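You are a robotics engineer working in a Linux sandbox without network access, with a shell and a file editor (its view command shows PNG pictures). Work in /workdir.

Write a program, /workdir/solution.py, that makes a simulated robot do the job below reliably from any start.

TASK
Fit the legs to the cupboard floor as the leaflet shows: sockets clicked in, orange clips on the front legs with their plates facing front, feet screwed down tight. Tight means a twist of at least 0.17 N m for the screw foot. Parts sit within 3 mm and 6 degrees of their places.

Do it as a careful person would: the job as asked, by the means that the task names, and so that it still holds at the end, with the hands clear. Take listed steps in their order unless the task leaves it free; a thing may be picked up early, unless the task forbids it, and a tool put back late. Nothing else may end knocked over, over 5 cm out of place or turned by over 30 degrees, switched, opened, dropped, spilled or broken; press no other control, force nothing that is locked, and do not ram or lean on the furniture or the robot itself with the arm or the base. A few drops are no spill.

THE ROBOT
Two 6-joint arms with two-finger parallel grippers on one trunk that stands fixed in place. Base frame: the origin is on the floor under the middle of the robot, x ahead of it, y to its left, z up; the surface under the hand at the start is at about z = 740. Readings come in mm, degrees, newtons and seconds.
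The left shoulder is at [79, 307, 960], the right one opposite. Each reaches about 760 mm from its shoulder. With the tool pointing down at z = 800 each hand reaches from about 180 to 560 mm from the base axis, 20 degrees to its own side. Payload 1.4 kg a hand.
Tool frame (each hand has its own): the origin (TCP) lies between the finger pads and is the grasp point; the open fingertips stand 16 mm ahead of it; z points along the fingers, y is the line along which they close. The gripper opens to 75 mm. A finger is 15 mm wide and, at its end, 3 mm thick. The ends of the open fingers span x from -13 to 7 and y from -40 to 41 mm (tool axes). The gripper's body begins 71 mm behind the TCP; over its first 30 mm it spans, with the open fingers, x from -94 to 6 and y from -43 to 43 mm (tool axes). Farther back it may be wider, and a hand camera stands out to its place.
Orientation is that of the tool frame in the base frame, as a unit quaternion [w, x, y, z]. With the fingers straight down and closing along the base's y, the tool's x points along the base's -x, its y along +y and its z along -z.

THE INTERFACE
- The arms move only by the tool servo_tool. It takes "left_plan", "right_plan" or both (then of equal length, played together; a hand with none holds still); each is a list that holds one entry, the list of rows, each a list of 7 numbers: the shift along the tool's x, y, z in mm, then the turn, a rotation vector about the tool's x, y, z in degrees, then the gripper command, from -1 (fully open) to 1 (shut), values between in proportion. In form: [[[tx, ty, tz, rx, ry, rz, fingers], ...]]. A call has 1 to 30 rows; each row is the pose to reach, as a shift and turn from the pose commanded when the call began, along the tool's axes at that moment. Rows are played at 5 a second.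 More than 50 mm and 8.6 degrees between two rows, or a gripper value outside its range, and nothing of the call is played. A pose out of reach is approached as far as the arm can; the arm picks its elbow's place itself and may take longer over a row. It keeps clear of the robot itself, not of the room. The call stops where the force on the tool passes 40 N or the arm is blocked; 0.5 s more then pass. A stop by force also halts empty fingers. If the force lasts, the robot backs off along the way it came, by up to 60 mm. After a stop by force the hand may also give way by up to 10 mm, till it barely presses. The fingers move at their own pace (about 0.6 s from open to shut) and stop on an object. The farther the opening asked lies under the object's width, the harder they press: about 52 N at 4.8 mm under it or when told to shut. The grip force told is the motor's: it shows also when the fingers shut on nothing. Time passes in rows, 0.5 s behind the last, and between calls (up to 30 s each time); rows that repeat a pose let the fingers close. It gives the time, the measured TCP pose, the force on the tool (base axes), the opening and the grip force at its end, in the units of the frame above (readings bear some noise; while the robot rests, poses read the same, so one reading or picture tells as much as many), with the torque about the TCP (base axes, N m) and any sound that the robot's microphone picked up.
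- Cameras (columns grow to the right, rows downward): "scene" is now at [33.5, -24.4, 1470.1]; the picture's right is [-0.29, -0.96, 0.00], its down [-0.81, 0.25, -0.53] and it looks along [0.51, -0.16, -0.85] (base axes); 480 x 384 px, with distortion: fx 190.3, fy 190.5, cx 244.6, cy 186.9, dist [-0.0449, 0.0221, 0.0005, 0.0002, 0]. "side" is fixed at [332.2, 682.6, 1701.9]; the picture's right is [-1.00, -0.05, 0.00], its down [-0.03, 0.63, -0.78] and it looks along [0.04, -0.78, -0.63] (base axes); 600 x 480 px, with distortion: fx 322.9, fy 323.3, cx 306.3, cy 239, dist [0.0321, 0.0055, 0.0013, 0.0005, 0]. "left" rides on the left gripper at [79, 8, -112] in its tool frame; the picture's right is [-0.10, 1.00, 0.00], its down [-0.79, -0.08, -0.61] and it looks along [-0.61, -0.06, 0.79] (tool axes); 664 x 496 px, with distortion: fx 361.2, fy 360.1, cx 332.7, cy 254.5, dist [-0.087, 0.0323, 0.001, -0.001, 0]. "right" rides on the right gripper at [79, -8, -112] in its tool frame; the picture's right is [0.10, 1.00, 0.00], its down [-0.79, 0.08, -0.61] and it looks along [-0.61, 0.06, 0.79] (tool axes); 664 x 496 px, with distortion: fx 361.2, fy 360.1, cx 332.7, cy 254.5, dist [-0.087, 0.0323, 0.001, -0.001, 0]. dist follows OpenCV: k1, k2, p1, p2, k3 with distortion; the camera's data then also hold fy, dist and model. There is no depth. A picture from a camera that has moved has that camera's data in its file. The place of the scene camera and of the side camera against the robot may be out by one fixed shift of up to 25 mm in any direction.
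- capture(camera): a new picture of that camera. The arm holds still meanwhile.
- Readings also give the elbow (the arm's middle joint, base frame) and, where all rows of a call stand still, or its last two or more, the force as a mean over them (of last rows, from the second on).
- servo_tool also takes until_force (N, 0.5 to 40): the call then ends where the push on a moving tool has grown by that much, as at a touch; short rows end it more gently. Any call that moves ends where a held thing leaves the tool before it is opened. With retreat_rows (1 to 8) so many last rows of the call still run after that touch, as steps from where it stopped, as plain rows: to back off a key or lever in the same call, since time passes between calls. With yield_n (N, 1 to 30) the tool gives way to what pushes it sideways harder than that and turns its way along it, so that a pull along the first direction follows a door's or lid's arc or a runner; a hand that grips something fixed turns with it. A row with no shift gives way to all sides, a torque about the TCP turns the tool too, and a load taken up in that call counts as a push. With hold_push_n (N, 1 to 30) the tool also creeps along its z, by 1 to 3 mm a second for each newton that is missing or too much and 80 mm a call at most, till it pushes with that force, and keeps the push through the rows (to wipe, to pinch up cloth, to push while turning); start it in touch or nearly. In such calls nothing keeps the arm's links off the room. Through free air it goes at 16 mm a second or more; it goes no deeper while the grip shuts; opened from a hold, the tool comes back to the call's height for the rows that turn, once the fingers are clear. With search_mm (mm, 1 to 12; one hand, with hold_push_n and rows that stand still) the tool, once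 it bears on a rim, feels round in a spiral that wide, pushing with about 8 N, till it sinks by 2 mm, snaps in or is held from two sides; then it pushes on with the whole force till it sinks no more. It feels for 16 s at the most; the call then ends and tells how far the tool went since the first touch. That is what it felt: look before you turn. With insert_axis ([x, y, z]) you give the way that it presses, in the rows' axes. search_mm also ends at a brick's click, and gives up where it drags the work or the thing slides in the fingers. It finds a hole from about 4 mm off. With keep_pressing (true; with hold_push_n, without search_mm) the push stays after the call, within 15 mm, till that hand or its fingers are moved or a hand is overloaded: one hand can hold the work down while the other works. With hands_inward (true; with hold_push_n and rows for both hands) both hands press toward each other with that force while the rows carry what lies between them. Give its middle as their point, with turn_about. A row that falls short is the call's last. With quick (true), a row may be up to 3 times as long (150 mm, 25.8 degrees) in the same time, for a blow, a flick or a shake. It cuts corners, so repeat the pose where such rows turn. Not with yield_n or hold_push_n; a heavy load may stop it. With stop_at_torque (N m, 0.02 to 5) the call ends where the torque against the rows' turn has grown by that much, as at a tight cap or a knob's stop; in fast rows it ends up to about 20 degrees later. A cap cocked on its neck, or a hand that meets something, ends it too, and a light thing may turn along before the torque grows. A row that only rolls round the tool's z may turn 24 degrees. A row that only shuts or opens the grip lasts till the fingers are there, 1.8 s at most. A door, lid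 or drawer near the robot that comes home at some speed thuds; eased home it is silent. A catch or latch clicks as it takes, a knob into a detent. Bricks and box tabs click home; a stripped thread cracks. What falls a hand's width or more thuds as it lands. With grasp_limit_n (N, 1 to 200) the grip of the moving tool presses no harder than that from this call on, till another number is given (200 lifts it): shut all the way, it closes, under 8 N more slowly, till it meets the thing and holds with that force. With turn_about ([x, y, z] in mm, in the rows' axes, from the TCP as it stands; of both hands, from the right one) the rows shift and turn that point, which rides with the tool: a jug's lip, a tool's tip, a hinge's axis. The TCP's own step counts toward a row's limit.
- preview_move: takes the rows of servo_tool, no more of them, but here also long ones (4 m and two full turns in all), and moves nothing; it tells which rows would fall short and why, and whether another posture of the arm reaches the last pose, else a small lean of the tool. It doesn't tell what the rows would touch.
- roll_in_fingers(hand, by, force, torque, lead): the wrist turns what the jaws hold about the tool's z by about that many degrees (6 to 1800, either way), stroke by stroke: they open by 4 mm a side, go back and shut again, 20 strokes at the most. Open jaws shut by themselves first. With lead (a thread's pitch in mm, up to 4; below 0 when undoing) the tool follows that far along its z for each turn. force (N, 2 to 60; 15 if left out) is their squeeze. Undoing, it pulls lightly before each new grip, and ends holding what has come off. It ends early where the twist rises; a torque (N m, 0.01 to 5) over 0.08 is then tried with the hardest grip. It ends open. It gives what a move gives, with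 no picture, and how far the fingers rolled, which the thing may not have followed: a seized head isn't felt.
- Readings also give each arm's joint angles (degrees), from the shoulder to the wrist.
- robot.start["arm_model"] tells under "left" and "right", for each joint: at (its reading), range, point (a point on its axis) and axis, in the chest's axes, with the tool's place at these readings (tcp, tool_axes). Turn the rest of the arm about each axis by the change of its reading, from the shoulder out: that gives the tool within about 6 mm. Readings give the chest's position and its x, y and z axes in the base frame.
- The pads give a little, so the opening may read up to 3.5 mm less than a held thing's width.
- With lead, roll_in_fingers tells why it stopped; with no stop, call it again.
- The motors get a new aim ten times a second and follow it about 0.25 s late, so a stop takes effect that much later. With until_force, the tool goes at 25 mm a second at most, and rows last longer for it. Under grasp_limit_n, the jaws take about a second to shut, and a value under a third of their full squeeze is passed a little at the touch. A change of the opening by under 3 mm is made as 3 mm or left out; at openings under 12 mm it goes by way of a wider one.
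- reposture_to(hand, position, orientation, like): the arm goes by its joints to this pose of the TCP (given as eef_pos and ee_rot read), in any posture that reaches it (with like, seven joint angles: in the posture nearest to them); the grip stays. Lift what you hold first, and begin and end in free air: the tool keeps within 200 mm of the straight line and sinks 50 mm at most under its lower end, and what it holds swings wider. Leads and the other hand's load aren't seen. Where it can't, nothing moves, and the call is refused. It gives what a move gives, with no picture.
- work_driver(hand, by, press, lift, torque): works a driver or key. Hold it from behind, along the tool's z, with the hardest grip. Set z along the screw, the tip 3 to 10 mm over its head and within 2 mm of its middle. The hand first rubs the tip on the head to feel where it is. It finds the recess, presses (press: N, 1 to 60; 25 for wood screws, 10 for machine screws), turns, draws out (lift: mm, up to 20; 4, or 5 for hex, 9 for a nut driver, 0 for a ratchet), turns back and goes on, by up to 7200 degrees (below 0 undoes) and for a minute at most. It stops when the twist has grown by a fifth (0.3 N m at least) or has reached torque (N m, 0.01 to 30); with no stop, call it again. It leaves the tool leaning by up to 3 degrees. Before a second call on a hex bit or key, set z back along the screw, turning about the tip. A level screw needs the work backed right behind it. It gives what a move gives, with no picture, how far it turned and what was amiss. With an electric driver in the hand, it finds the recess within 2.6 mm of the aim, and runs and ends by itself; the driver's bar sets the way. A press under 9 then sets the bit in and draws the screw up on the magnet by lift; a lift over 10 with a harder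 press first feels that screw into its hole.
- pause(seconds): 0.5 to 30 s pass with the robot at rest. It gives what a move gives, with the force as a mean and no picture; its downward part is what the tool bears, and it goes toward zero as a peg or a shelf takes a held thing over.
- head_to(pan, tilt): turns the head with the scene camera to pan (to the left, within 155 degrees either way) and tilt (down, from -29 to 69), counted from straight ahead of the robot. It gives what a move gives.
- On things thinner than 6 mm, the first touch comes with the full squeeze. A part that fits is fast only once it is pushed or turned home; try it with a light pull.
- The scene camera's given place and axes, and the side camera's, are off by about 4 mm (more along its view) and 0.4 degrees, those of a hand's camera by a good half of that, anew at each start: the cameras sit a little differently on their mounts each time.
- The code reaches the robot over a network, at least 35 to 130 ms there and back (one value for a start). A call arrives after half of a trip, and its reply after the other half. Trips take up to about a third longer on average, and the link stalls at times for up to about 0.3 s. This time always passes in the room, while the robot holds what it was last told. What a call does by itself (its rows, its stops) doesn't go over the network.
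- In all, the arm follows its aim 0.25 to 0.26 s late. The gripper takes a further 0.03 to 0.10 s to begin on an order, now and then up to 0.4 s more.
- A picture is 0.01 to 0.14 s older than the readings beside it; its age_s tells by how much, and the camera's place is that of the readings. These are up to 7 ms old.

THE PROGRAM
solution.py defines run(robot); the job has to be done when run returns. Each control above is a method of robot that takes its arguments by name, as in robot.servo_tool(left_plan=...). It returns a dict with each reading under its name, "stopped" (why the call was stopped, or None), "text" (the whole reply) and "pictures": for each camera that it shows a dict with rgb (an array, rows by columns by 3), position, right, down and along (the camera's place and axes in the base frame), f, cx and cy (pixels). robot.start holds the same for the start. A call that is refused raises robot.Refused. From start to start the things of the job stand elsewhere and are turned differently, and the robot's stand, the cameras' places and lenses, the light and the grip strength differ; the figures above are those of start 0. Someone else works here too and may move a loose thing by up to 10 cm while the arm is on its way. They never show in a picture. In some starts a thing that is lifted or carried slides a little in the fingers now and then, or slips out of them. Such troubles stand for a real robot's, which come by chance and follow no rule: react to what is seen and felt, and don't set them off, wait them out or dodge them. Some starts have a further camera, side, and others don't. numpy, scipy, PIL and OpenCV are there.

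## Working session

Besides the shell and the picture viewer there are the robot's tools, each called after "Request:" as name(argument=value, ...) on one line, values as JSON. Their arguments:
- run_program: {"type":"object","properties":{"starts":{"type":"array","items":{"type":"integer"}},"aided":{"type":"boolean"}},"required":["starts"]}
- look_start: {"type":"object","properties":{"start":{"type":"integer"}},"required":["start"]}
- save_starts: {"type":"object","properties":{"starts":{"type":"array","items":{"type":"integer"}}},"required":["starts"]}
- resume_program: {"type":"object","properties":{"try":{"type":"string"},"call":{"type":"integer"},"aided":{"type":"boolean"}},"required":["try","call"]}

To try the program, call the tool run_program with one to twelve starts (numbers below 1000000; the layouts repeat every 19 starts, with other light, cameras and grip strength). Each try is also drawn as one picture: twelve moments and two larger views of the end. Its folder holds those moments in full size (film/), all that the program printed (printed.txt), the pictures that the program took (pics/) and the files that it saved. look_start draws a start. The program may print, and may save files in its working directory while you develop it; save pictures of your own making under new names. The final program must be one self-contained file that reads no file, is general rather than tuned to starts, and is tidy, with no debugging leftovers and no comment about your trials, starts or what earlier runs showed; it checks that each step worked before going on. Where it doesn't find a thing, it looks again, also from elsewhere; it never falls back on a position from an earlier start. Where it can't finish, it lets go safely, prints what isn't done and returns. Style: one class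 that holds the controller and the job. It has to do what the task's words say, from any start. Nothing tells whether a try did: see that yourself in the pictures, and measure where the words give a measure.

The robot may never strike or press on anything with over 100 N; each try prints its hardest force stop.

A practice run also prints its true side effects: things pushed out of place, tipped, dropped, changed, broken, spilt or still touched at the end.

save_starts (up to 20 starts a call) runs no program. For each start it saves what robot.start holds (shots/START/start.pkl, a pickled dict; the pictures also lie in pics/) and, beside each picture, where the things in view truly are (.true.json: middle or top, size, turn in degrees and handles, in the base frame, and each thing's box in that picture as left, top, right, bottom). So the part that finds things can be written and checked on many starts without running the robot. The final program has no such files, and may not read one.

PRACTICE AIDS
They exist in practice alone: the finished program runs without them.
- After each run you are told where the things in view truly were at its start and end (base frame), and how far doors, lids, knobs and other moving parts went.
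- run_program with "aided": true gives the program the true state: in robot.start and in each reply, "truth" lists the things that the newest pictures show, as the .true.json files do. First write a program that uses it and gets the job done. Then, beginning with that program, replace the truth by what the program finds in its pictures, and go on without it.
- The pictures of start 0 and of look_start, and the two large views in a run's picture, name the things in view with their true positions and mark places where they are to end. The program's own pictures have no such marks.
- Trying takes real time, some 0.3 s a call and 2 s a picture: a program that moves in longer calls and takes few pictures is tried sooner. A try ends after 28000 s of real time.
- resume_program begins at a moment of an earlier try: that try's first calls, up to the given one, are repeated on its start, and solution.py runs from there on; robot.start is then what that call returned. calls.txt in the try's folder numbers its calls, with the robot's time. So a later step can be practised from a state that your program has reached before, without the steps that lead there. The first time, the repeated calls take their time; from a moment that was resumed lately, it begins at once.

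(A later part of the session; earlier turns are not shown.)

```bash
cd /workdir && cat src/a_geom.py src/b_parts.py
```

```text
import itertools
from types import SimpleNamespace as Record

import cv2
import numpy as np
from scipy.ndimage import map_coordinates, maximum_filter
from scipy.spatial.transform import Rotation

# ---------------------------------------------------------------- poses and arms

SIDE = {"right": 1, "left": -1}
POINT_DOWN = np.diag([-1.0, 1.0, -1.0])
JOINT_LOW = np.array([-148.0, -88, 30, -88, 2, -118])
JOINT_HIGH = np.array([173.0, 118, 175, 88, 178, 118])
JOINT_ZERO = np.array([0.0, 0, 90, 90, 90, 0])
WRIST_TO_TCP = np.array([-44.0, 0, -166.3])
SHELF_LOW, SHELF_HIGH = (-200, -470, 810), (168, 470, 861)  # the robot's own shelf, which carries the arms


def turn(axis, degrees):
    """Rotation matrix about coordinate axis 0, 1 or 2."""
    c, s = np.cos(np.radians(degrees)), np.sin(np.radians(degrees))
    i, j = (axis + 1) % 3, (axis + 2) % 3
    m = np.eye(3)
    m[i, i], m[i, j], m[j, i], m[j, j] = c, -s, s, c
    return m


def pose(rotation=np.eye(3), position=(0, 0, 0)):
    m = np.eye(4)
    m[:3, :3], m[:3, 3] = rotation, position
    return m


def shift(x=0.0, y=0.0, z=0.0):
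    return pose(position=(x, y, z))


def upright(x, y, z, yaw=0.0):
    return pose(turn(2, yaw), (x, y, z))


def tool_pose(position, heading, pitch):
    """The tool pointing down, leant by pitch toward its heading; the camera trails behind."""
    return pose(turn(2, heading) @ turn(1, -pitch) @ POINT_DOWN, position)


def inverse(m):
    return pose(m[:3, :3].T, -m[:3, :3].T @ m[:3, 3])


def apply(m, points):
    return np.asarray(points) @ m[:3, :3].T + m[:3, 3]


def from_step(step):
    """Pose from a shift (mm) and a rotation vector (degrees)."""
    return pose(cv2.Rodrigues(np.radians(np.asarray(step[3:], float)))[0], step[:3])


def to_step(m):
    return np.r_[m[:3, 3], Rotation.from_matrix(m[:3, :3]).as_rotvec(degrees=True)]


def yaw_of(m):
    return np.degrees(np.arctan2(m[1, 0], m[0, 0]))


def tilt_of(m):
    return np.degrees(np.arccos(np.clip(m[2, 2], -1, 1)))


def wrap(angle, period=360.0):
    return (angle + period / 2) % period - period / 2


def between(a, b, t):
    """The pose a fraction t of the way from a to b."""
    return a @ from_step(t * to_step(inverse(a) @ b))


def to_box(points, low, high):
    """Distance from points to a box; negative inside it."""
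    gaps = np.maximum(np.subtract(low, points), np.subtract(points, high))
    return np.linalg.norm(np.maximum(gaps, 0), axis=-1) + np.minimum(gaps.max(-1), 0)


def to_post(points, x, y, radius, top):
    """Distance from points to an upright cylinder; negative inside it."""
    across, over = np.hypot(points[..., 0] - x, points[..., 1] - y) - radius, points[..., 2] - top
    return np.hypot(np.maximum(across, 0), np.maximum(over, 0)) + np.minimum(np.maximum(across, over), 0)


def to_robot(points):
    """Distance from points to the robot's shelf and the arms' bases."""
    return np.min([to_box(points, SHELF_LOW, SHELF_HIGH)] + [to_post(points, 60, y, 68, 1060) for y in (-300, 300)], 0)


def shelf_gap(eyes, sights):
    """How far ahead of the robot's shelf these lines of sight pass."""
    reaches = [(z - eyes[..., 2]) / np.minimum(sights[..., 2], -1e-6) for z in (SHELF_LOW[2], SHELF_HIGH[2])]
    gaps = [np.where(reach > 0, eyes[..., 0] + reach * sights[..., 0] - SHELF_HIGH[0], np.inf) for reach in reaches]
    return np.where(sights[..., 2] < 0, np.minimum(*gaps), np.inf)


def arm_frames(hand, joints):
    """Frames of the six joints, then of the tool."""
    s, a = SIDE[hand], joints - JOINT_ZERO
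    links = [((60, -300 * s, 960), 2, s), ((20, 0, 0), 1, 1), ((0, 0, 264), 1, 1),
             ((245, 0, 60), 1, 1), ((0, 0, -74), 0, -s), ((0, 0, 0), 2, -s)]
    frames, m = [], np.eye(4)
    for (offset, axis, sign), angle in zip(links, a):
        m = m @ pose(turn(axis, sign * angle), offset)
        frames.append(m)
    return frames + [m @ pose(POINT_DOWN, WRIST_TO_TCP)]


def arm_joints(hand, tool):
    """Joint angles (..., 6) for tool poses (..., 4, 4); NaN where the arm is too short."""
    s = SIDE[hand]
    hand_axes = tool[..., :3, :3] @ POINT_DOWN
    wrist = tool[..., :3, 3] - hand_axes @ WRIST_TO_TCP - [60, -300 * s, 960]
    swing = np.arctan2(wrist[..., 1], wrist[..., 0])
    cos, sin = np.cos(swing)[..., None], np.sin(swing)[..., None]
    ahead = cos * hand_axes[..., 0, :] + sin * hand_axes[..., 1, :]
    across = cos * hand_axes[..., 1, :] - sin * hand_axes[..., 0, :]
    lean = np.arctan2(ahead[..., 2], hand_axes[..., 2, 2])
    sway = -np.arcsin(np.clip(across[..., 2], -1, 1))
    roll = np.arctan2(across[..., 0], across[..., 1])
    x = np.hypot(wrist[..., 0], wrist[..., 1]) - 20 + 74 * np.sin(lean)
    y = wrist[..., 2] + 74 * np.cos(lean)
    forearm = np.hypot(245, 60)
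    c = (x * x + y * y - 264 ** 2 - forearm ** 2) / (2 * 264 * forearm)
    bend = np.arccos(np.where(np.abs(c) <= 1, c, np.nan))
    shoulder = np.arctan2(x, y) - np.arctan2(forearm * np.sin(bend), 264 + forearm * c)
    elbow = bend - np.arctan2(245, 60)
    angles = [s * swing, shoulder, elbow, lean - shoulder - elbow, -s * sway, -s * roll]
    return np.degrees(np.stack(angles, -1)) + JOINT_ZERO


def gravity_torques(hand, frames):
    """Torque (N m) of the links' weight about each joint."""
    s, at = SIDE[hand], [f[:3, 3] for f in frames]
    axes = [frames[0][:3, 2], frames[1][:3, 1], frames[2][:3, 1], frames[3][:3, 1],
            -s * frames[4][:3, 0], -s * frames[5][:3, 2]]
    masses = [(1.5, (at[1] + at[2]) / 2), (1.0, (at[2] + at[3]) / 2), (0.45, (at[3] + at[4]) / 2),
              (0.4, at[4]), (0.7, apply(frames[5], [-8, 0, -70]))]
    torques = np.zeros(6)
    for j in range(1, 6):
        arm = sum(mass * (centre - at[j]) for mass, centre in masses[j - 1:])
        torques[j] = 0.00981 * (arm[0] * axes[j][1] - arm[1] * axes[j][0])
    return torques
# ---------------------------------------------------------------- shapes (mm)

TABLE = 740.0
FLOOR_TOP = TABLE + 18
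FLOOR_HALF = (150.3, 130.3)
CORNERS = [(-105.0, -75.0), (105.0, -75.0), (-105.0, 85.0), (105.0, 85.0)]  # the front is at -y
PEGS = [(x, y, 0) for x in (-16, 16) for y in (-16, 16)]
LEAFLET_HALF, LEAFLET_LEAN = 210.0, 28.0
PAD = np.array([0.0, 0.0, 8.0])  # the tool point that a gripped part's axis passes through


def circle(radius, z, sides=24):
    a = np.arange(sides) * 2 * np.pi / sides
    r = radius * 2 / (1 + np.cos(np.pi / sides))
    return np.c_[r * np.cos(a), r * np.sin(a), np.full(sides, float(z))]


def rectangle(half_x, half_y, z):
    return np.array([[half_x, half_y, z], [-half_x, half_y, z], [-half_x, -half_y, z], [half_x, -half_y, z]], float)


def turned(*profile):
    return np.concatenate([circle(radius, z) for radius, z in profile])


def box(xs, ys, zs):
    return np.array(list(itertools.product(xs, ys, zs)), float)


def make_shape(tone, solids, marks=(), ground=()):
    """Convex solids, lines on their tops and lines beneath them; a line run clockwise is dark inside."""
    return Record(tone=tone, solids=list(solids), marks=list(marks), ground=list(ground))


def socket_shape():
    plate = [rectangle(*half, z) for half in ((25.6, 24.6), (24.6, 25.6)) for z in (11, 13.9)]
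    plate += [rectangle(24.6, 24.6, z) for z in (10, 14.9)]
    solids = [np.concatenate(plate), turned((18.65, 15), (18.65, 35))]
    return make_shape("dark", solids, [rectangle(11.27, 11.27, 35)[::-1]])


def leg_shape():
    return make_shape("dark", [box((-10.9, 10.9), (-10.9, 10.9), (0, 20)), turned((16, 20), (16, 24.5), (14, 26.5)),
                               turned((13.85, 24), (13.85, 69.5), (12.5, 71.5)), turned((17.45, 31.7), (17.45, 36)),
                               turned((12.25, 71), (12.25, 90), (10.9, 92))])


def clip_shape():
    angles = np.radians(np.linspace(126, 414, 13))
    ring = [np.array([[r * np.cos(a), r * np.sin(a), z] for r in (15, 19) for a in pair for z in (0.1, 15.9)])
            for pair in zip(angles, angles[1:])]
    return make_shape("orange", ring + [box((-7.3, 7.3), (-28, -16), (0.1, 15.9)),
                                        box((-22, 22), (-31, -27.8), (0.1, 15.9))])


def foot_shape():
    """Against the white floor a foot may be the brighter or the darker."""
    solids = [turned((25, 24), (25, 30.3), (23.8, 32)), turned((17.05, 0), (17.05, 24))]
    return make_shape("either", solids, [circle(23.6, 32)])


def finger_solids(opening):
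    lower = [[6.4, 0, 14.8], [-5.7, 0, 14.8], [6.4, 2.3, 14.8], [-5.7, 2.3, 14.8], [-26.6, 3, -11.4]]
    middle = [[-26.6, 0, -11.4], [6.4, 7.2, -11.4], [6.4, 0, -11.4]]
    upper = [[-74.3, 0.8, -46.2], [6.4, 21.7, -46.2], [6.4, 1, -46.2]]
    return [(np.array(corners) + [0, opening / 2, 0]) * [1, side, 1]
            for side in (-1, 1) for corners in (lower + middle, middle + upper)]


def gripper_solids(opening):
    half = opening / 2 + 25
    return finger_solids(opening) + [box((-80, 6.4), (-half, half), (-70, -50)), box((-80, 6.4), (-50, 50), (-110, -70))]


def gripper_points(opening):
    """Points over the outside of the hand, its camera and the wrist."""
    points = []
    for share in np.linspace(0, 1, 7):
        z, back = 16 - 61 * share, -6 - 75 * share
        for x, side in itertools.product(np.linspace(back, 6.5, 2 + int(4 * share)), (-1, 1)):
            points += [[x, side * opening / 2, z], [x, side * (opening / 2 + 3 + 24 * share ** 1.5), z]]
    half = opening / 2 + 35
    points = [points, box(np.linspace(-94, 6, 6), np.linspace(-half, half, 8), (-50,)),
              box((-94, -44, 6), (-half, half), (-68,)), box((-94, -44, 6), (-45, 45), (-95,)),
              box((10, 28, 46, 64), (-8, 8), (-114,)), box((70, 88, 100), (-22, 0, 22), (-130, -104))]
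    points += [circle(r, z, 8) + [-44, 0, 0] for r, z in ((34, -120), (55, -150), (75, -180))]
    return np.concatenate(points)


def probes(*rings):
    """Pairs of points just inside and outside a part's outline; x is toward the camera."""
    pairs = [[(r * np.cos(a), r * np.sin(a), z) for r in (inner, outer)]
             for z, inner, outer, degrees in rings for a in np.radians(degrees)]
    return np.array(pairs)


def make_kind(name, shape, rough=None, extras=(), **facts):
    """A kind of part as it stands upright.

    rough: its shape from afar; extras: solids left out of the shape; tiers: radii and tops that it stays within;
    width, grip: its width and height where the pads take it; period: its symmetry in degrees, 0 if round;
    seat: its height over the floor's top when home; travel: the way from first touch to there;
    hover: the gap left for a look; push: the force (N) that brings it home; slack: how far off it still goes in.
    """
    return Record(name=name, shape=shape, rough=rough or shape, solids=shape.solids + list(extras), tilt=0,
                  rise=facts["height"] - facts["grip"] + 26, **facts)


def dropped(name, tilt, **changes):
    """A kind of part as it may rest after a fall; from its tilt a hand can turn it to the tilt righted."""
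    kind = KINDS[name]
    bare = make_shape(kind.shape.tone, kind.shape.solids)
    facts = dict(vars(kind), tilt=tilt, rough=bare, probes=probes((14, 8, 50, range(0, 360, 30))))
    if tilt:
        facts.update(shape=bare, righted=0, rise=48, period=kind.period if tilt == 180 else 360,
                     tiers=[(max(kind.height / 2, 35), kind.height / 2 + 24)])
    return Record(**{**facts, **changes})


def resting(kind, tilt):
    """Pose of a part that is tilted by so much and touches the ground under its middle."""
    tilted = pose(turn(0, tilt)) @ shift(z=-kind.height / 2)
    return shift(z=-apply(tilted, np.concatenate(kind.solids))[:, 2].min()) @ tilted


KINDS = {kind.name: kind for kind in (
    make_kind("socket", socket_shape(), extras=[box((-20, 20), (-20, 20), (0, 10))], tiers=[(33, 15), (19, 35)],
              count=4, height=35, width=38, opening=62, grip=28, period=90,
              seat=-10, travel=10, hover=25, push=22, slack=1.1,
              probes=probes((13, 20, 42, range(-90, 91, 30)), (35, 8, 38, [140, 180, 220]), (33, 13, 40, [-110, 110]))),
    make_kind("leg", leg_shape(), tiers=[(17.5, 36), (14, 92)],
              count=4, height=92, width=28, opening=56, grip=56, period=90,
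              seat=5, travel=20, hover=25, push=14, slack=1.1,
              probes=probes(*[(z, 6, 22, [-90, 90]) for z in (10, 30, 50, 70, 88)], (92, 3, 21, [160, 200]),
                            (0, 5, 25, [-20, 20]))),
    make_kind("clip", clip_shape(), tiers=[(36, 16)],
              count=2, height=16, width=37, opening=60, grip=12.5, period=360,
              seat=41, travel=56, hover=14, push=14, slack=2.5,
              probes=probes((10, 16, 46, range(0, 360, 30)))),
    make_kind("foot", foot_shape(), rough=make_shape("white", foot_shape().solids[:1]), tiers=[(25, 32)],
              count=4, height=32, width=50, opening=74, grip=27, period=0,
              seat=74.3, travel=22.7, hover=14, push=8, slack=1.6,
              probes=probes((30, 18, 32, range(90, 271, 30)), (25, 18, 34, range(-60, 61, 30)))))}
DROPPED = [dropped("socket", 108, grip=12.5, width=51, opening=74),
           dropped("socket", 180, grip=12.5, width=51, opening=74, righted=100),
           dropped("leg", 95.5, grip=50), dropped("clip", 90, grip=8), dropped("foot", 0), dropped("foot", 72),
           dropped("foot", 180, grip=10, width=34, opening=62, righted=95)]
THREAD_START, THREAD_PITCH = 15.7, 4.0  # a foot rests this far over its seat before it is turned
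```

```bash
cd /workdir && cat src/c_vision.py
```

```text
# ---------------------------------------------------------------- pictures


def make_view(picture):
    rgb = cv2.GaussianBlur(picture["rgb"].astype(np.float32), (0, 0), 0.8)
    grey = rgb.mean(2)
    lit = rgb[grey > np.percentile(grey, 40)]
    rgb /= np.median(lit / (lit.mean(1, keepdims=True) + 1), 0)
    red, green, blue = rgb.transpose(2, 0, 1)
    return Record(grey=grey, orange=(red - blue) / np.median(lit), size=np.array(grey.shape[::-1]),
                  green=np.argwhere((green > 1.3 * red + 4) & (green > 1.03 * blue))[:, ::-1],
                  focal=np.array([picture["f"], picture["fy"]]), dist=picture["dist"],
                  centre=np.array([picture["cx"], picture["cy"]]), robot=np.zeros(grey.shape, np.uint8))


def distort(view, flat):
    """Pixels of points on the plane one unit ahead of the camera."""
    flat = np.clip(flat, -2, 2)
    x, y = flat[..., 0], flat[..., 1]
    k1, k2, p1, p2, _ = view.dist
    r2 = x * x + y * y
    scale = 1 + r2 * (k1 + k2 * r2)
    bent = np.stack([x * scale + 2 * p1 * x * y + p2 * (r2 + 2 * x * x),
                     y * scale + 2 * p2 * x * y + p1 * (r2 + 2 * y * y)], -1)
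    return bent * view.focal + view.centre


def flatten(points):
    return points[..., :2] / np.maximum(points[..., 2:], 1e-3)


def project(view, points):
    return distort(view, flatten(points))


def rays(view, pixels):
    flat = (pixels - view.centre) / view.focal
    for _ in range(8):
        flat = flat + (pixels - distort(view, flat)) / view.focal
    return np.concatenate([flat, np.ones_like(flat[..., :1])], -1)


def sample(image, pixels):
    return map_coordinates(image, [pixels[..., 1], pixels[..., 0]], order=1, mode="nearest")


def usable(view, mask, pixels, border=3):
    """Which pixels lie in the picture and off the mask."""
    inside = np.all((pixels >= border) & (pixels < view.size - 1 - border), -1)
    at = np.clip(np.rint(pixels), 0, view.size - 1).astype(int)
    return inside & (mask[at[..., 1], at[..., 0]] == 0)


def hull_of(flat):
    return cv2.convexHull((flat * 1000).astype(np.float32), returnPoints=False)[:, 0]


def paint(view, mask, solids, to_camera, margin):
    """Marks convex solids in a mask, grown by margin pixels."""
    for corners in solids:
        points = apply(to_camera, corners)
        points = points[points[:, 2] > 10]
        if len(points) < 3:
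            continue
        flat = flatten(points)
        ring = flat[hull_of(flat)]
        steps = np.linspace(0, 1, 4, endpoint=False)[:, None]
        ring = (ring[:, None] + steps * (np.roll(ring, -1, 0) - ring)[:, None]).reshape(-1, 2)
        polygon = np.rint(distort(view, ring) * 8).astype(np.int32)
        cv2.fillPoly(mask, [polygon], 1, shift=3)
        if margin:
            cv2.polylines(mask, [polygon], True, 1, 2 * margin + 1, shift=3)
    return mask


def shelf_mask(view):
    """The pixels that the robot's own shelf covers."""
    pixels = np.stack(np.meshgrid(*(np.arange(2, size, 4.0) for size in view.size)), -1)
    covered = shelf_gap(view.camera[:3, 3], rays(view, pixels) @ view.camera[:3, :3].T) < 0
    return cv2.resize(covered.astype(np.uint8), view.grey.shape[::-1], interpolation=cv2.INTER_NEAREST)


def along_ring(ring, to_camera, view, spacing):
    """Points spread round a closed line, about spacing pixels apart, and their directions."""
    seen = apply(to_camera, ring)
    sides = np.roll(ring, -1, 0) - ring
    flat = np.clip(flatten(seen), -2, 2)
    lengths = np.linalg.norm(np.roll(flat, -1, 0) - flat, axis=1) * view.focal[0] + 1e-9
    ends = np.cumsum(lengths)
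    marks = np.arange(spacing / 2, ends[-1], spacing)
    side = np.searchsorted(ends, marks)
    share = 1 - (ends[side] - marks) / lengths[side]
    directions = sides[side] / np.linalg.norm(sides[side], axis=1, keepdims=True)
    return ring[side] + share[:, None] * sides[side], directions


def outline(view, shape, to_camera, mask, spacing=3.0):
    """Visible edge points of a shape: model points, pixels, and normals toward the brighter side."""
    rings, hulls = [], []
    for corners in shape.solids:
        seen = apply(to_camera, corners)
        if seen[:, 2].min() > 20:
            order = hull_of(flatten(seen))
            rings.append(corners[order])
            hulls.append(flatten(seen)[order])
    found = [along_ring(r, to_camera, view, spacing) for r in rings + shape.ground + shape.marks]
    if not found:
        return np.zeros((0, 3)), np.zeros((0, 2)), np.zeros((0, 2))
    owner = np.concatenate([np.full(len(f[0]), i) for i, f in enumerate(found)])
    points, directions = (np.concatenate(part) for part in zip(*found))
    pixels = project(view, apply(to_camera, points))
    keep = usable(view, mask, pixels)
    points, directions, pixels, owner = points[keep], directions[keep], pixels[keep], owner[keep]
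    ahead = project(view, apply(to_camera, points + 0.1 * directions)) - pixels
    normals = np.c_[ahead[:, 1], -ahead[:, 0]] / (np.linalg.norm(ahead, axis=1, keepdims=True) + 1e-12)
    outside = flatten(apply(to_camera, points)) + normals / view.focal
    hidden = np.zeros(len(points), bool)
    for i, hull in enumerate(hulls):
        sides = np.roll(hull, -1, 0) - hull
        offsets = outside[:, None] - hull
        hidden |= np.all(sides[:, 0] * offsets[..., 1] - sides[:, 1] * offsets[..., 0] > 0, 1) & (owner != i)
    hidden &= owner < len(rings) + len(shape.ground)
    if shape.tone != "dark":
        normals[owner < len(rings)] *= -1
    return points[~hidden], pixels[~hidden], normals[~hidden]


def contrast_of(view, tone, front, back):
    """How much brighter (for orange parts, more orange) the picture is at the front pixels than at the back."""
    if tone == "orange":
        return 0.6 * (sample(view.orange, front) - sample(view.orange, back))
    front, back = sample(view.grey, front), sample(view.grey, back)
    contrast = (front - back) / (np.maximum(front, back).max(-1, keepdims=True) + 8)
    return np.abs(contrast) if tone == "either" else contrast


def find_edges(view, tone, pixels, normals, reach):
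    """Offset of the best edge along each normal, and its contrast."""
    offsets = np.arange(-reach, reach + 0.25, 0.5)
    spots = pixels[:, None] + offsets[:, None] * normals[:, None]
    steps = contrast_of(view, tone, spots + normals[:, None], spots - normals[:, None])
    peak = (steps[:, 1:-1] >= steps[:, :-2]) & (steps[:, 1:-1] > steps[:, 2:])
    merit = np.where(peak, steps[:, 1:-1] * (1 - 0.6 * (offsets[1:-1] / reach) ** 2), -1)
    best, rows = merit.argmax(1), np.arange(len(pixels))
    a, b, c = (steps[rows, best + i] for i in range(3))
    fine = 0.25 * (a - c) / np.minimum(a - 2 * b + c, -1e-9)
    return offsets[best + 1] + np.clip(fine, -0.25, 0.25), np.where(merit[rows, best] > 0, b, 0)


def fit_shape(view, shape, place, covariance, mask, start=None, reaches=(7, 5, 3, 2.5, 2.5)):
    """Fits x so that the shape at the camera-frame pose place(x) lies on the picture's edges."""
    prior = np.linalg.inv(covariance)
    x = np.zeros(len(prior)) if start is None else np.array(start, float)
    unseen = Record(x=x, covariance=covariance, support=0.0, count=0, to_camera=place(x))
    for reach in reaches:
        points, pixels, normals = outline(view, shape, place(x), mask)
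        if len(points) < 12:
            return unseen
        offsets, contrast = find_edges(view, shape.tone, pixels, normals, reach)
        slopes = np.stack([np.sum((project(view, apply(place(x + d), points)) - pixels) * normals, 1)
                           for d in 1e-3 * np.eye(len(x))], 1) / 1e-3
        trust = np.clip((contrast - 0.02) / 0.08, 0, 1)
        step = np.zeros(len(x))
        for scale in np.array([1, 0.5, 0.25, 0.2]) * reach:
            weights = trust / (1 + ((offsets - slopes @ step) / scale) ** 2) ** 2 / 0.7 ** 2
            information = prior + slopes.T @ (weights[:, None] * slopes)
            step = np.linalg.solve(information, slopes.T @ (weights * offsets) - prior @ x)
        x = x + step
    misses = offsets - slopes @ step
    on_edge = (np.abs(misses) < 1.0) & (contrast > 0.03)
    return Record(x=x, covariance=np.linalg.inv(information), support=on_edge.mean(), count=len(points),
                  to_camera=place(x), pixels=pixels, normals=normals, misses=misses, on_edge=on_edge)


def slide_shape(view, shape, to_camera, mask, reach):
    """Slides a shape's outline over the picture; gives the best match and the pose that goes with it."""
    _, pixels, normals = outline(view, shape, to_camera, mask, 5.0)
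    if len(pixels) < 8:
        return -1.0, to_camera
    span = np.arange(-reach, reach + 1, 2.0)
    shifts = np.stack(np.meshgrid(span, span), -1).reshape(-1, 1, 2)
    spots = (pixels + shifts)[:, :, None]
    steps = contrast_of(view, shape.tone, spots + 1.5 * normals[:, None], spots - 1.5 * normals[:, None])[..., 0]
    scores = np.clip(steps, -0.1, 0.15).mean(1) * (1 - 0.1 * np.sum(shifts[:, 0] ** 2, 1) / reach ** 2)
    best = scores.argmax()
    return scores[best], shift(*(shifts[best, 0] / view.focal * to_camera[2, 3])) @ to_camera


def probe_contrast(view, tone, inside, outside):
    """Sum of the contrasts between pairs of world points (..., pairs, 3), and how many pairs are in sight."""
    pixels = [project(view, apply(view.from_world, points)) for points in (inside, outside)]
    seen = usable(view, view.robot, pixels[0]) & usable(view, view.robot, pixels[1])
    contrast = np.zeros(seen.shape)
    contrast[seen] = contrast_of(view, tone, *(p[seen][:, None] for p in pixels))[:, 0] * (-1 if tone == "dark" else 1)
    return np.clip(contrast, -0.2, 0.4).sum(-1), seen.sum(-1)


def part_candidates(views, kind, xs, ys, number):
    """Places on the table or the floor (rows of x, y, z) where the views agree best on such a part."""
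    cells = np.stack(np.meshgrid(xs, ys, indexing="ij"), -1)
    total, count = np.zeros(cells.shape[:2]), np.zeros(cells.shape[:2])
    for view in views:
        spots = np.dstack([cells, view.ground_height(cells)])
        near = usable(view, view.robot * 0, project(view, apply(view.from_world, spots)), -20)
        toward = view.camera[:3, 3] - spots[near]
        near_enough = np.linalg.norm(toward, axis=1) < 650
        toward = (toward[:, 0] + 1j * toward[:, 1]) / np.hypot(toward[:, 0], toward[:, 1])
        offsets = toward[:, None, None] * (kind.probes[..., 0] + 1j * kind.probes[..., 1])
        points = np.stack([offsets.real, offsets.imag, kind.probes[..., 2] + 0 * offsets.real], -1)
        points += spots[near][:, None, None]
        contrast, seen = probe_contrast(view, kind.rough.tone, points[:, :, 0], points[:, :, 1])
        total[near] += contrast * near_enough
        count[near] += seen * near_enough
    score = total / (count + 0.7 * len(kind.probes))
    peaks = np.argwhere((score == maximum_filter(score, 7)) & (score > 0.04))
    return [spots[tuple(p)] for p in sorted(peaks, key=lambda p: -score[tuple(p)])[:number]]


def sheet_candidates(views, ring, frame, xs, ys, yaws, number):
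    """Poses at which a white sheet's outline (a ring in the frame's xy plane) stands out best."""
    shares = (np.arange(7)[:, None] + 0.5) / 7
    sides = np.roll(ring, -1, 0) - ring
    edge = (ring[:, None] + shares * sides[:, None]).reshape(-1, 3)
    outward = np.repeat(np.cross(sides, [0, 0, 1]) / np.linalg.norm(sides, axis=1, keepdims=True), 7, 0)
    cells = np.stack(np.meshgrid(xs, ys, [0.0], indexing="ij"), -1)
    score = np.zeros((len(yaws), len(xs), len(ys)))
    for i, yaw in enumerate(yaws):
        inside, outside = (apply(upright(0, 0, 0, yaw) @ frame, edge + d * outward) + cells for d in (-11, 13))
        total, count = np.sum([probe_contrast(v, "white", inside, outside) for v in views], 0)
        score[i] = total / (count + 0.5 * len(edge))
    peaks = np.argwhere((score == maximum_filter(score, 5)) & (score > 0.05))
    return [(xs[i], ys[j], yaws[k]) for k, i, j in sorted(peaks, key=lambda p: -score[tuple(p)])[:number]]
```

```bash
cd /workdir && sed -n 1,330p src/d_robot.py
```

```text
# ---------------------------------------------------------------- the controller

# What is learnt about each arm: joint offsets, base shift and lean, camera mount, joint flex, joint play.
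OFFSET, BASE, MOUNT, FLEX, PLAY = slice(0, 6), slice(6, 11), slice(11, 17), slice(17, 21), slice(21, 27)
ARM_STATE = {"left": slice(0, 27), "right": slice(27, 54)}
FLOOR_STATE = slice(54, 57)
ARM_MEAN = np.r_[np.zeros(17), 0.04, 0.03, 0.65, 1.0, np.zeros(6)]
PLAY_SPREAD = 0.12
ARM_SPREAD = np.r_[1, 1, 1, 2.5, 2.5, 2.5, 7, 7, 5, 0.3, 0.4, 3, 2.5, 3, 0.3, 0.3, 0.3,
                   0.02, 0.05, 0.2, 0.3, [PLAY_SPREAD] * 6]
HEADINGS = np.arange(-180, 180, 7.5)
PITCHES = np.arange(-25, 56, 5.0)
LEANS = np.array([[tool_pose((0, 0, 0), h, p) @ shift(*-PAD) for p in PITCHES] for h in HEADINGS])
FLOOR_VIEWS = [((330, -110, 1000), 25, 5), ((320, -60, 960), 75, 5), ((340, -130, 950), -15, 15), ((430, -80, 940), 20, 30)]
BENCH_VIEWS = [((480, -180, 980), -30, 20), ((360, -380, 940), 60, 30), ((440, -380, 980), 90, -10),
               ((240, -300, 980), 30, 0), ((240, -260, 980), -30, 0)]
SEARCH_SPOTS = [(300, -100), (550, -100), (550, -330), (300, -350)]
GRASP_SPREAD = np.array([2.5, 0.7, 2.5, 0.7, 3, 0.7, 5])  # shifts and turns in the fingers, then the part's own turn
PECKS = box(np.arange(-4, 4.1, 0.4), np.arange(-4, 4.1, 0.4), [0])[:, :2]
CLIP_LEAD = 3.0  # tightening a foot drags the clip round by the leg's play
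BENCH_GRID = np.arange(165, 760, 4.0), np.arange(-500, 520, 4.0)


def catch_chance(misses, slack, blur):
    """How likely a part is to go in when it comes down this far off."""
    return 1 / (1 + np.exp((np.linalg.norm(misses, axis=-1) - slack) / blur))


class Setback(Exception):
    """A step went wrong in a way that calls for a new look and a new plan."""


class LegFitter:
    """Fits sockets, legs, clips and feet to the cupboard floor, guided by the hand cameras."""

    def __init__(self, robot):
        self.robot = robot
        self.now = dict(robot.start)
        self.mount = {}
        for hand in SIDE:
            picture = robot.start["pictures"][hand]
            axes = Rotation.from_matrix(np.c_[picture["right"], picture["down"], picture["along"]])
            self.mount[hand] = inverse(self.reading(hand)) @ pose(axes.as_matrix(), picture["position"])
        self.state = np.r_[ARM_MEAN, ARM_MEAN, 0, 0, 0]
        self.spread = np.diag(np.r_[ARM_SPREAD, ARM_SPREAD, 15, 15, 4] ** 2)
        self.looked_at = {hand: self.joints(hand) for hand in SIDE}
        self.fingers = {hand: -1.0 for hand in SIDE}
        self.held = {hand: None for hand in SIDE}
        self.parts, self.tried, self.lost_at = [], [], {}
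        self.clicks = self.setbacks = 0
        self.floor_known = False
        self.leaflet = self.jig = None

    # ------------------------------------------------------------ where the hands truly are

    def reading(self, hand):
        w, x, y, z = self.now[hand + "_ee_rot"]
        return pose(Rotation.from_quat([x, y, z, w]).as_matrix(), self.now[hand + "_eef_pos"])

    def joints(self, hand):
        joints = arm_joints(hand, self.reading(hand))
        return np.delete(self.now[hand + "_joint angles"], 2) if np.isnan(joints).any() else joints

    def opening(self, hand):
        return self.now[hand + "_gripper_width"]

    def arm_errors(self, hand, joints, state):
        """What the joints truly stand at beyond their readings, and the true place of the arm's base."""
        own = state[ARM_STATE[hand]]
        flex = np.r_[0, own[FLEX], 0] * gravity_torques(hand, arm_frames(hand, joints))
        play = own[PLAY] * np.exp(-np.abs(joints - self.looked_at[hand]) / 3)
        foot = shift(60, -300 * SIDE[hand], 960)
        return own[OFFSET] + flex + play, foot @ from_step(np.r_[own[BASE], 0]) @ inverse(foot)

    def tool(self, hand, joints=None, state=None):
        joints = self.joints(hand) if joints is None else joints
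        errors, base = self.arm_errors(hand, joints, self.state if state is None else state)
        return base @ arm_frames(hand, joints + errors)[-1]

    def joints_for(self, hand, tool):
        """The joint readings at which the tool truly has this pose."""
        joints = arm_joints(hand, tool)
        for _ in range(2):
            errors, base = self.arm_errors(hand, np.nan_to_num(joints, nan=45), self.state)
            joints = arm_joints(hand, inverse(base) @ tool) - errors
        return joints

    def room(self, hand, tools):
        """Roughly how many degrees the joints have left at true tool poses."""
        errors, base = self.arm_errors(hand, np.array([0.0, 40, 70, 50, 90, 0]), self.state)
        joints = arm_joints(hand, inverse(base) @ tools)
        stretch = joints[..., 2] - JOINT_LOW[2]
        joints = joints - errors
        room = np.minimum(np.minimum(joints - JOINT_LOW, JOINT_HIGH - joints).min(-1), stretch)
        return np.nan_to_num(room, nan=-90)

    def camera_mount(self, hand, state):
        return from_step(state[ARM_STATE[hand]][MOUNT]) @ self.mount[hand]

    def floor(self, state=None):
        x, y, yaw = (self.state if state is None else state)[FLOOR_STATE]
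        return upright(x, y, FLOOR_TOP, yaw)

    def seat(self, name, corner):
        return self.floor() @ shift(*CORNERS[corner], KINDS[name].seat)

    def pose_of(self, part):
        return part.pose if part.corner is None else self.seat(part.name, part.corner) @ part.pose

    def middle_of(self, part):
        return apply(self.pose_of(part), [0, 0, part.kind.height / 2])

    def ground_height(self, places):
        local = (np.asarray(places)[..., :2] - self.floor()[:2, 3]) @ self.floor()[:2, :2]
        return np.where(np.all(np.abs(local) < FLOOR_HALF, -1), FLOOR_TOP, TABLE)

    def loose(self, name=None):
        return [p for p in self.parts if p.corner is None and name in (None, p.name) and not self.in_hand(p)]

    def in_hand(self, part):
        return any(part is held for held in self.held.values())

    def forget(self, part, near):
        """Strikes a part off as lost and notes where to look for it first."""
        self.parts = [p for p in self.parts if p is not part]
        self.lost_at[part.name] = np.array(near)

    def fitted(self, name, corner):
        return next((p for p in self.parts if p.name == name and p.corner == corner), None)

    def stack(self, corner):
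        return [p for p in self.parts if p.corner == corner]

    def open_corners(self, name):
        return [c for c in range(KINDS[name].count) if not any(p.name == name and p.done for p in self.stack(c))]

    def missing(self, name):
        return KINDS[name].count - sum(part.name == name for part in self.parts)

    # ------------------------------------------------------------ looking

    def photograph(self, hand):
        view = make_view(self.robot.capture(camera=hand)["pictures"][hand])
        view.hand, view.joints, view.opening = hand, self.joints(hand), self.opening(hand)
        view.ground_height = self.ground_height
        self.forget_play(view)
        self.aim(view)
        return view

    def forget_play(self, view):
        """The play in a joint is new once the joint has moved."""
        kept = np.ones(len(self.state))
        kept[ARM_STATE[view.hand]][PLAY] = np.exp(-np.abs(view.joints - self.looked_at[view.hand]) / 3)
        self.state *= kept
        self.spread = self.spread * np.outer(kept, kept) + np.diag((1 - kept ** 2) * PLAY_SPREAD ** 2)
        self.looked_at[view.hand] = view.joints

    def aim(self, view):
        """Sets a view's camera pose and its mask of the robot itself from what is known now."""
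        mount = self.camera_mount(view.hand, self.state)
        view.camera = self.tool(view.hand, view.joints) @ mount
        view.from_world, view.from_tool = inverse(view.camera), inverse(mount)
        view.robot = paint(view, shelf_mask(view), gripper_solids(view.opening), view.from_tool, 3)

    def to_camera(self, view, part):
        return view.from_tool @ part.grasp if part is self.held[view.hand] else view.from_world @ self.pose_of(part)

    def mask(self, view, ignore=(), subject=None):
        """The robot and the known parts, but for those to ignore and those that a subject stands out against."""
        mask = view.robot.copy()
        for part in self.parts:
            if any(part is other for other in ignore) or (self.in_hand(part) and part is not self.held[view.hand]):
                continue
            to_camera = self.to_camera(view, part)
            if subject is not None and subject.kind.shape.tone != part.kind.shape.tone:
                if apply(to_camera, [0, 0, part.kind.height])[2] > self.to_camera(view, subject)[2, 3]:
                    continue
            paint(view, mask, part.kind.solids, to_camera, 4)
        return mask

    def measure(self, view, shape, predict, mask, reaches, start=None):
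        """Fits a shape whose camera-frame pose is predict(state); gives the fit and the state that it points to."""
        state = self.state
        for _ in range(3):
            expected = predict(state)
            slopes = np.stack([to_step(inverse(expected) @ predict(state + d)) for d in 1e-3 * np.eye(len(state))], 1)
            slopes /= 1e-3
            mean = slopes @ (self.state - state)
            covariance = slopes @ self.spread @ slopes.T + np.diag([0.01] * 3 + [0.0004] * 3)
            first = None if start is None else to_step(inverse(expected) @ start) - mean
            fit = fit_shape(view, shape, lambda x: expected @ from_step(mean + x), covariance, mask, first, reaches)
            gain = self.spread @ slopes.T @ np.linalg.inv(covariance)
            state, start, reaches = self.state + gain @ fit.x, fit.to_camera, reaches[-2:]
            if fit.support < 0.6 or np.linalg.norm((mean + fit.x)[3:]) < 1:
                break
        fit.surprise = np.sqrt(fit.x @ np.linalg.solve(covariance, fit.x))
        fit.state, fit.spread = state, self.spread - gain @ (covariance - fit.covariance) @ gain.T
        return fit

    def learn(self, view, fit):
        self.state, self.spread = fit.state, (fit.spread + fit.spread.T) / 2
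        from_tool, part = view.from_tool, self.held[view.hand]
        self.aim(view)
        if part is not None:
            part.grasp = inverse(view.from_tool) @ from_tool @ part.grasp

    def see_fingers(self, view):
        """Learns how the camera sits on the gripper from the open fingers."""
        mask, shape = view.robot * 0, make_shape("dark", finger_solids(view.opening))
        mask[290:] = 1
        fit = self.measure(view, shape, lambda state: inverse(self.camera_mount(view.hand, state)), mask,
                           (9, 6, 4, 3, 2.5), slide_shape(view, shape, view.from_tool, mask, 22)[1])
        if fit.support > 0.7:
            self.learn(view, fit)
        return fit.support > 0.7

    def floor_shape(self, holes):
        """The floor, with or without its free holes, and the black parts fitted so far, which are also returned."""
        shape, shown = make_shape("dark", [], [], [rectangle(*FLOOR_HALF, 0)]), []
        for corner, (x, y) in enumerate(CORNERS):
            socket, leg = self.fitted("socket", corner), self.fitted("leg", corner)
            if socket is None and holes:
                shape.ground += [circle(3.9, 0, 12)[::-1] + peg + [x, y, 0] for peg in PEGS]
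            for part in (p for p in (socket, leg) if p is not None and p.done):
                placed = shift(x, y, part.kind.seat) @ part.pose
                shape.solids += [apply(placed, solid) for solid in part.kind.shape.solids]
                shape.marks += [apply(placed, mark) for mark in part.kind.shape.marks if leg is None]
                shown.append(part)
        return shape, shown

    def fit_floor(self, view, start=None):
        """Fits the floor where it is expected or, first by its rim alone, from a rough camera-frame pose."""
        def predict(state):
            return inverse(self.tool(view.hand, view.joints, state) @ self.camera_mount(view.hand, state)) @ self.floor(state)

        shape, shown = self.floor_shape(holes=True)
        mask = self.mask(view, shown)
        if start is not None:
            rim = self.floor_shape(holes=False)[0]
            start = self.measure(view, rim, predict, mask, (30, 22, 16, 11, 7, 5, 3), start).to_camera
        return self.measure(view, shape, predict, mask, (7, 5, 3, 2.5), start)

    def loosen_floor(self, mm, degrees):
        self.spread[FLOOR_STATE, FLOOR_STATE] += np.diag([mm, mm, degrees]) ** 2

    def see_floor(self, view):
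        """Corrects the arm and the floor from a view. True if the floor was seen about where it is held to be."""
        fit = self.fit_floor(view)
        if fit.count >= 60 and (fit.support < 0.7 or fit.surprise > 4.5):
            before, play = self.spread.copy(), np.arange(len(self.state))[ARM_STATE[view.hand]][PLAY]
            self.loosen_floor(3, 1.2)
            self.spread[play, play] += 0.6 ** 2
            shape, shown = self.floor_shape(holes=False)
            expected = view.from_world @ self.floor()
            starts = expected, slide_shape(view, shape, expected, self.mask(view, shown), 44)[1]
            wide = max((self.fit_floor(view, start) for start in starts), key=lambda f: f.support)
            fit = wide if wide.support > max(fit.support - 0.03, 0.7) else fit
            self.spread = before
        if fit.support < 0.6 or fit.count < 60:
            return False
        self.learn(view, fit)
        return True

    def search_floor(self, view, moved):
        """Looks for the floor all over a view. Unless the floor may have moved, a mismatch is the arm's."""
        before = self.state.copy(), self.spread.copy()
        if self.floor_known:
            x, y, yaw = self.state[FLOOR_STATE]
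            span = np.arange(-130, 131, 10.0)
            grid = x + span, y + span, yaw + np.arange(-40, 41, 5.0)
        else:
            grid = np.arange(260, 600, 12.0), np.arange(-260, 260, 12.0), np.arange(-180, 0, 6.0)
        fits = []
        places = sheet_candidates([view], rectangle(*FLOOR_HALF, 0), shift(z=FLOOR_TOP), *grid, 5)
        for (x, y, yaw), half_turn in itertools.product(places, [0] if self.floor_known else [0, 180]):
            if moved:
                self.state[FLOOR_STATE] = x, y, yaw + half_turn
                self.loosen_floor(15, 4)
            fit = self.fit_floor(view, view.from_world @ upright(x, y, FLOOR_TOP, yaw + half_turn))
            fit.merit = fit.support * min(fit.count / 250, 1) + self.front_evidence(view, fit.to_camera)
            fits.append(fit)
            self.state, self.spread = before[0].copy(), before[1].copy()
        best = max(fits, key=lambda f: f.merit, default=None)
        if best is None or best.support < 0.8 or best.count < (120 if self.floor_known else 250) or best.surprise > 6:
            return False
        self.learn(view, best)
        self.floor_known = True
        return True

    @staticmethod
    def front_evidence(view, to_camera):
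        """How much darker the floor is where the word FRONT should be than at the opposite edge."""
        ink = []
        for side in (-1, 1):
            spots = box(np.arange(-40, 41, 2), side * np.arange(68, 112, 2), [0])
            pixels = project(view, apply(to_camera, spots))
            grey = sample(view.grey, pixels[usable(view, view.robot, pixels)])
            if len(grey) < 0.6 * len(spots):
                ink.append(0.07)
            else:
                ink.append(min(np.mean(grey < 0.7 * np.percentile(grey, 80)), 0.14))
        return ink[0] - ink[1]

    def locate(self, view, kind, guess, mask, reach):
        """Fits a part that rests near the guessed pose, turned any way."""
        middle, eye = apply(guess, [0, 0, kind.height / 2]), view.camera[:3, 3]

        def placed(step):
            return shift(*middle) @ from_step(step) @ shift(*-middle) @ guess

        slid = [(*slide_shape(view, kind.rough, view.from_world @ placed([0, 0, 0, 0, 0, yaw]), mask, reach), yaw)
                for yaw in np.arange(0, kind.period or 1, 15.0)]
        give = 3 if kind.tilt % 180 else 0.3
        spread, fits = np.diag([8, 8, 1 + give / 2, give, give, 15 if kind.period else 0.01]) ** 2, []
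        for _, to_camera, yaw in sorted(slid, key=lambda s: -s[0])[:3]:
            sight = apply(view.camera @ to_camera, [0, 0, kind.height / 2]) - eye
            spot = eye + sight * (middle[2] - eye[2]) / sight[2]
            base = shift(*-spot) @ placed(np.r_[spot - middle, 0, 0, yaw])
            fits.append(fit_shape(view, kind.rough, lambda s: view.from_world @ shift(*spot) @ from_step(s) @ base,
                                  spread, mask))
        fit = max(fits, key=lambda f: f.support)
        fit.pose = view.camera @ fit.to_camera
        fit.moved = (apply(fit.pose, [0, 0, kind.height / 2]) - middle) * [1, 1, 0]
        if not kind.tilt % 180:
            fit.pose = placed(np.r_[fit.moved, 0, 0, wrap(yaw_of(fit.pose) - yaw_of(guess))])
        return fit

    def guesses(self, views, kind, xs, ys):
        """Poses on the table or the floor at which such a part may rest, away from the known parts."""
        known = np.array([self.middle_of(p)[:2] for p in self.parts if not self.in_hand(p)]).reshape(-1, 2)
```

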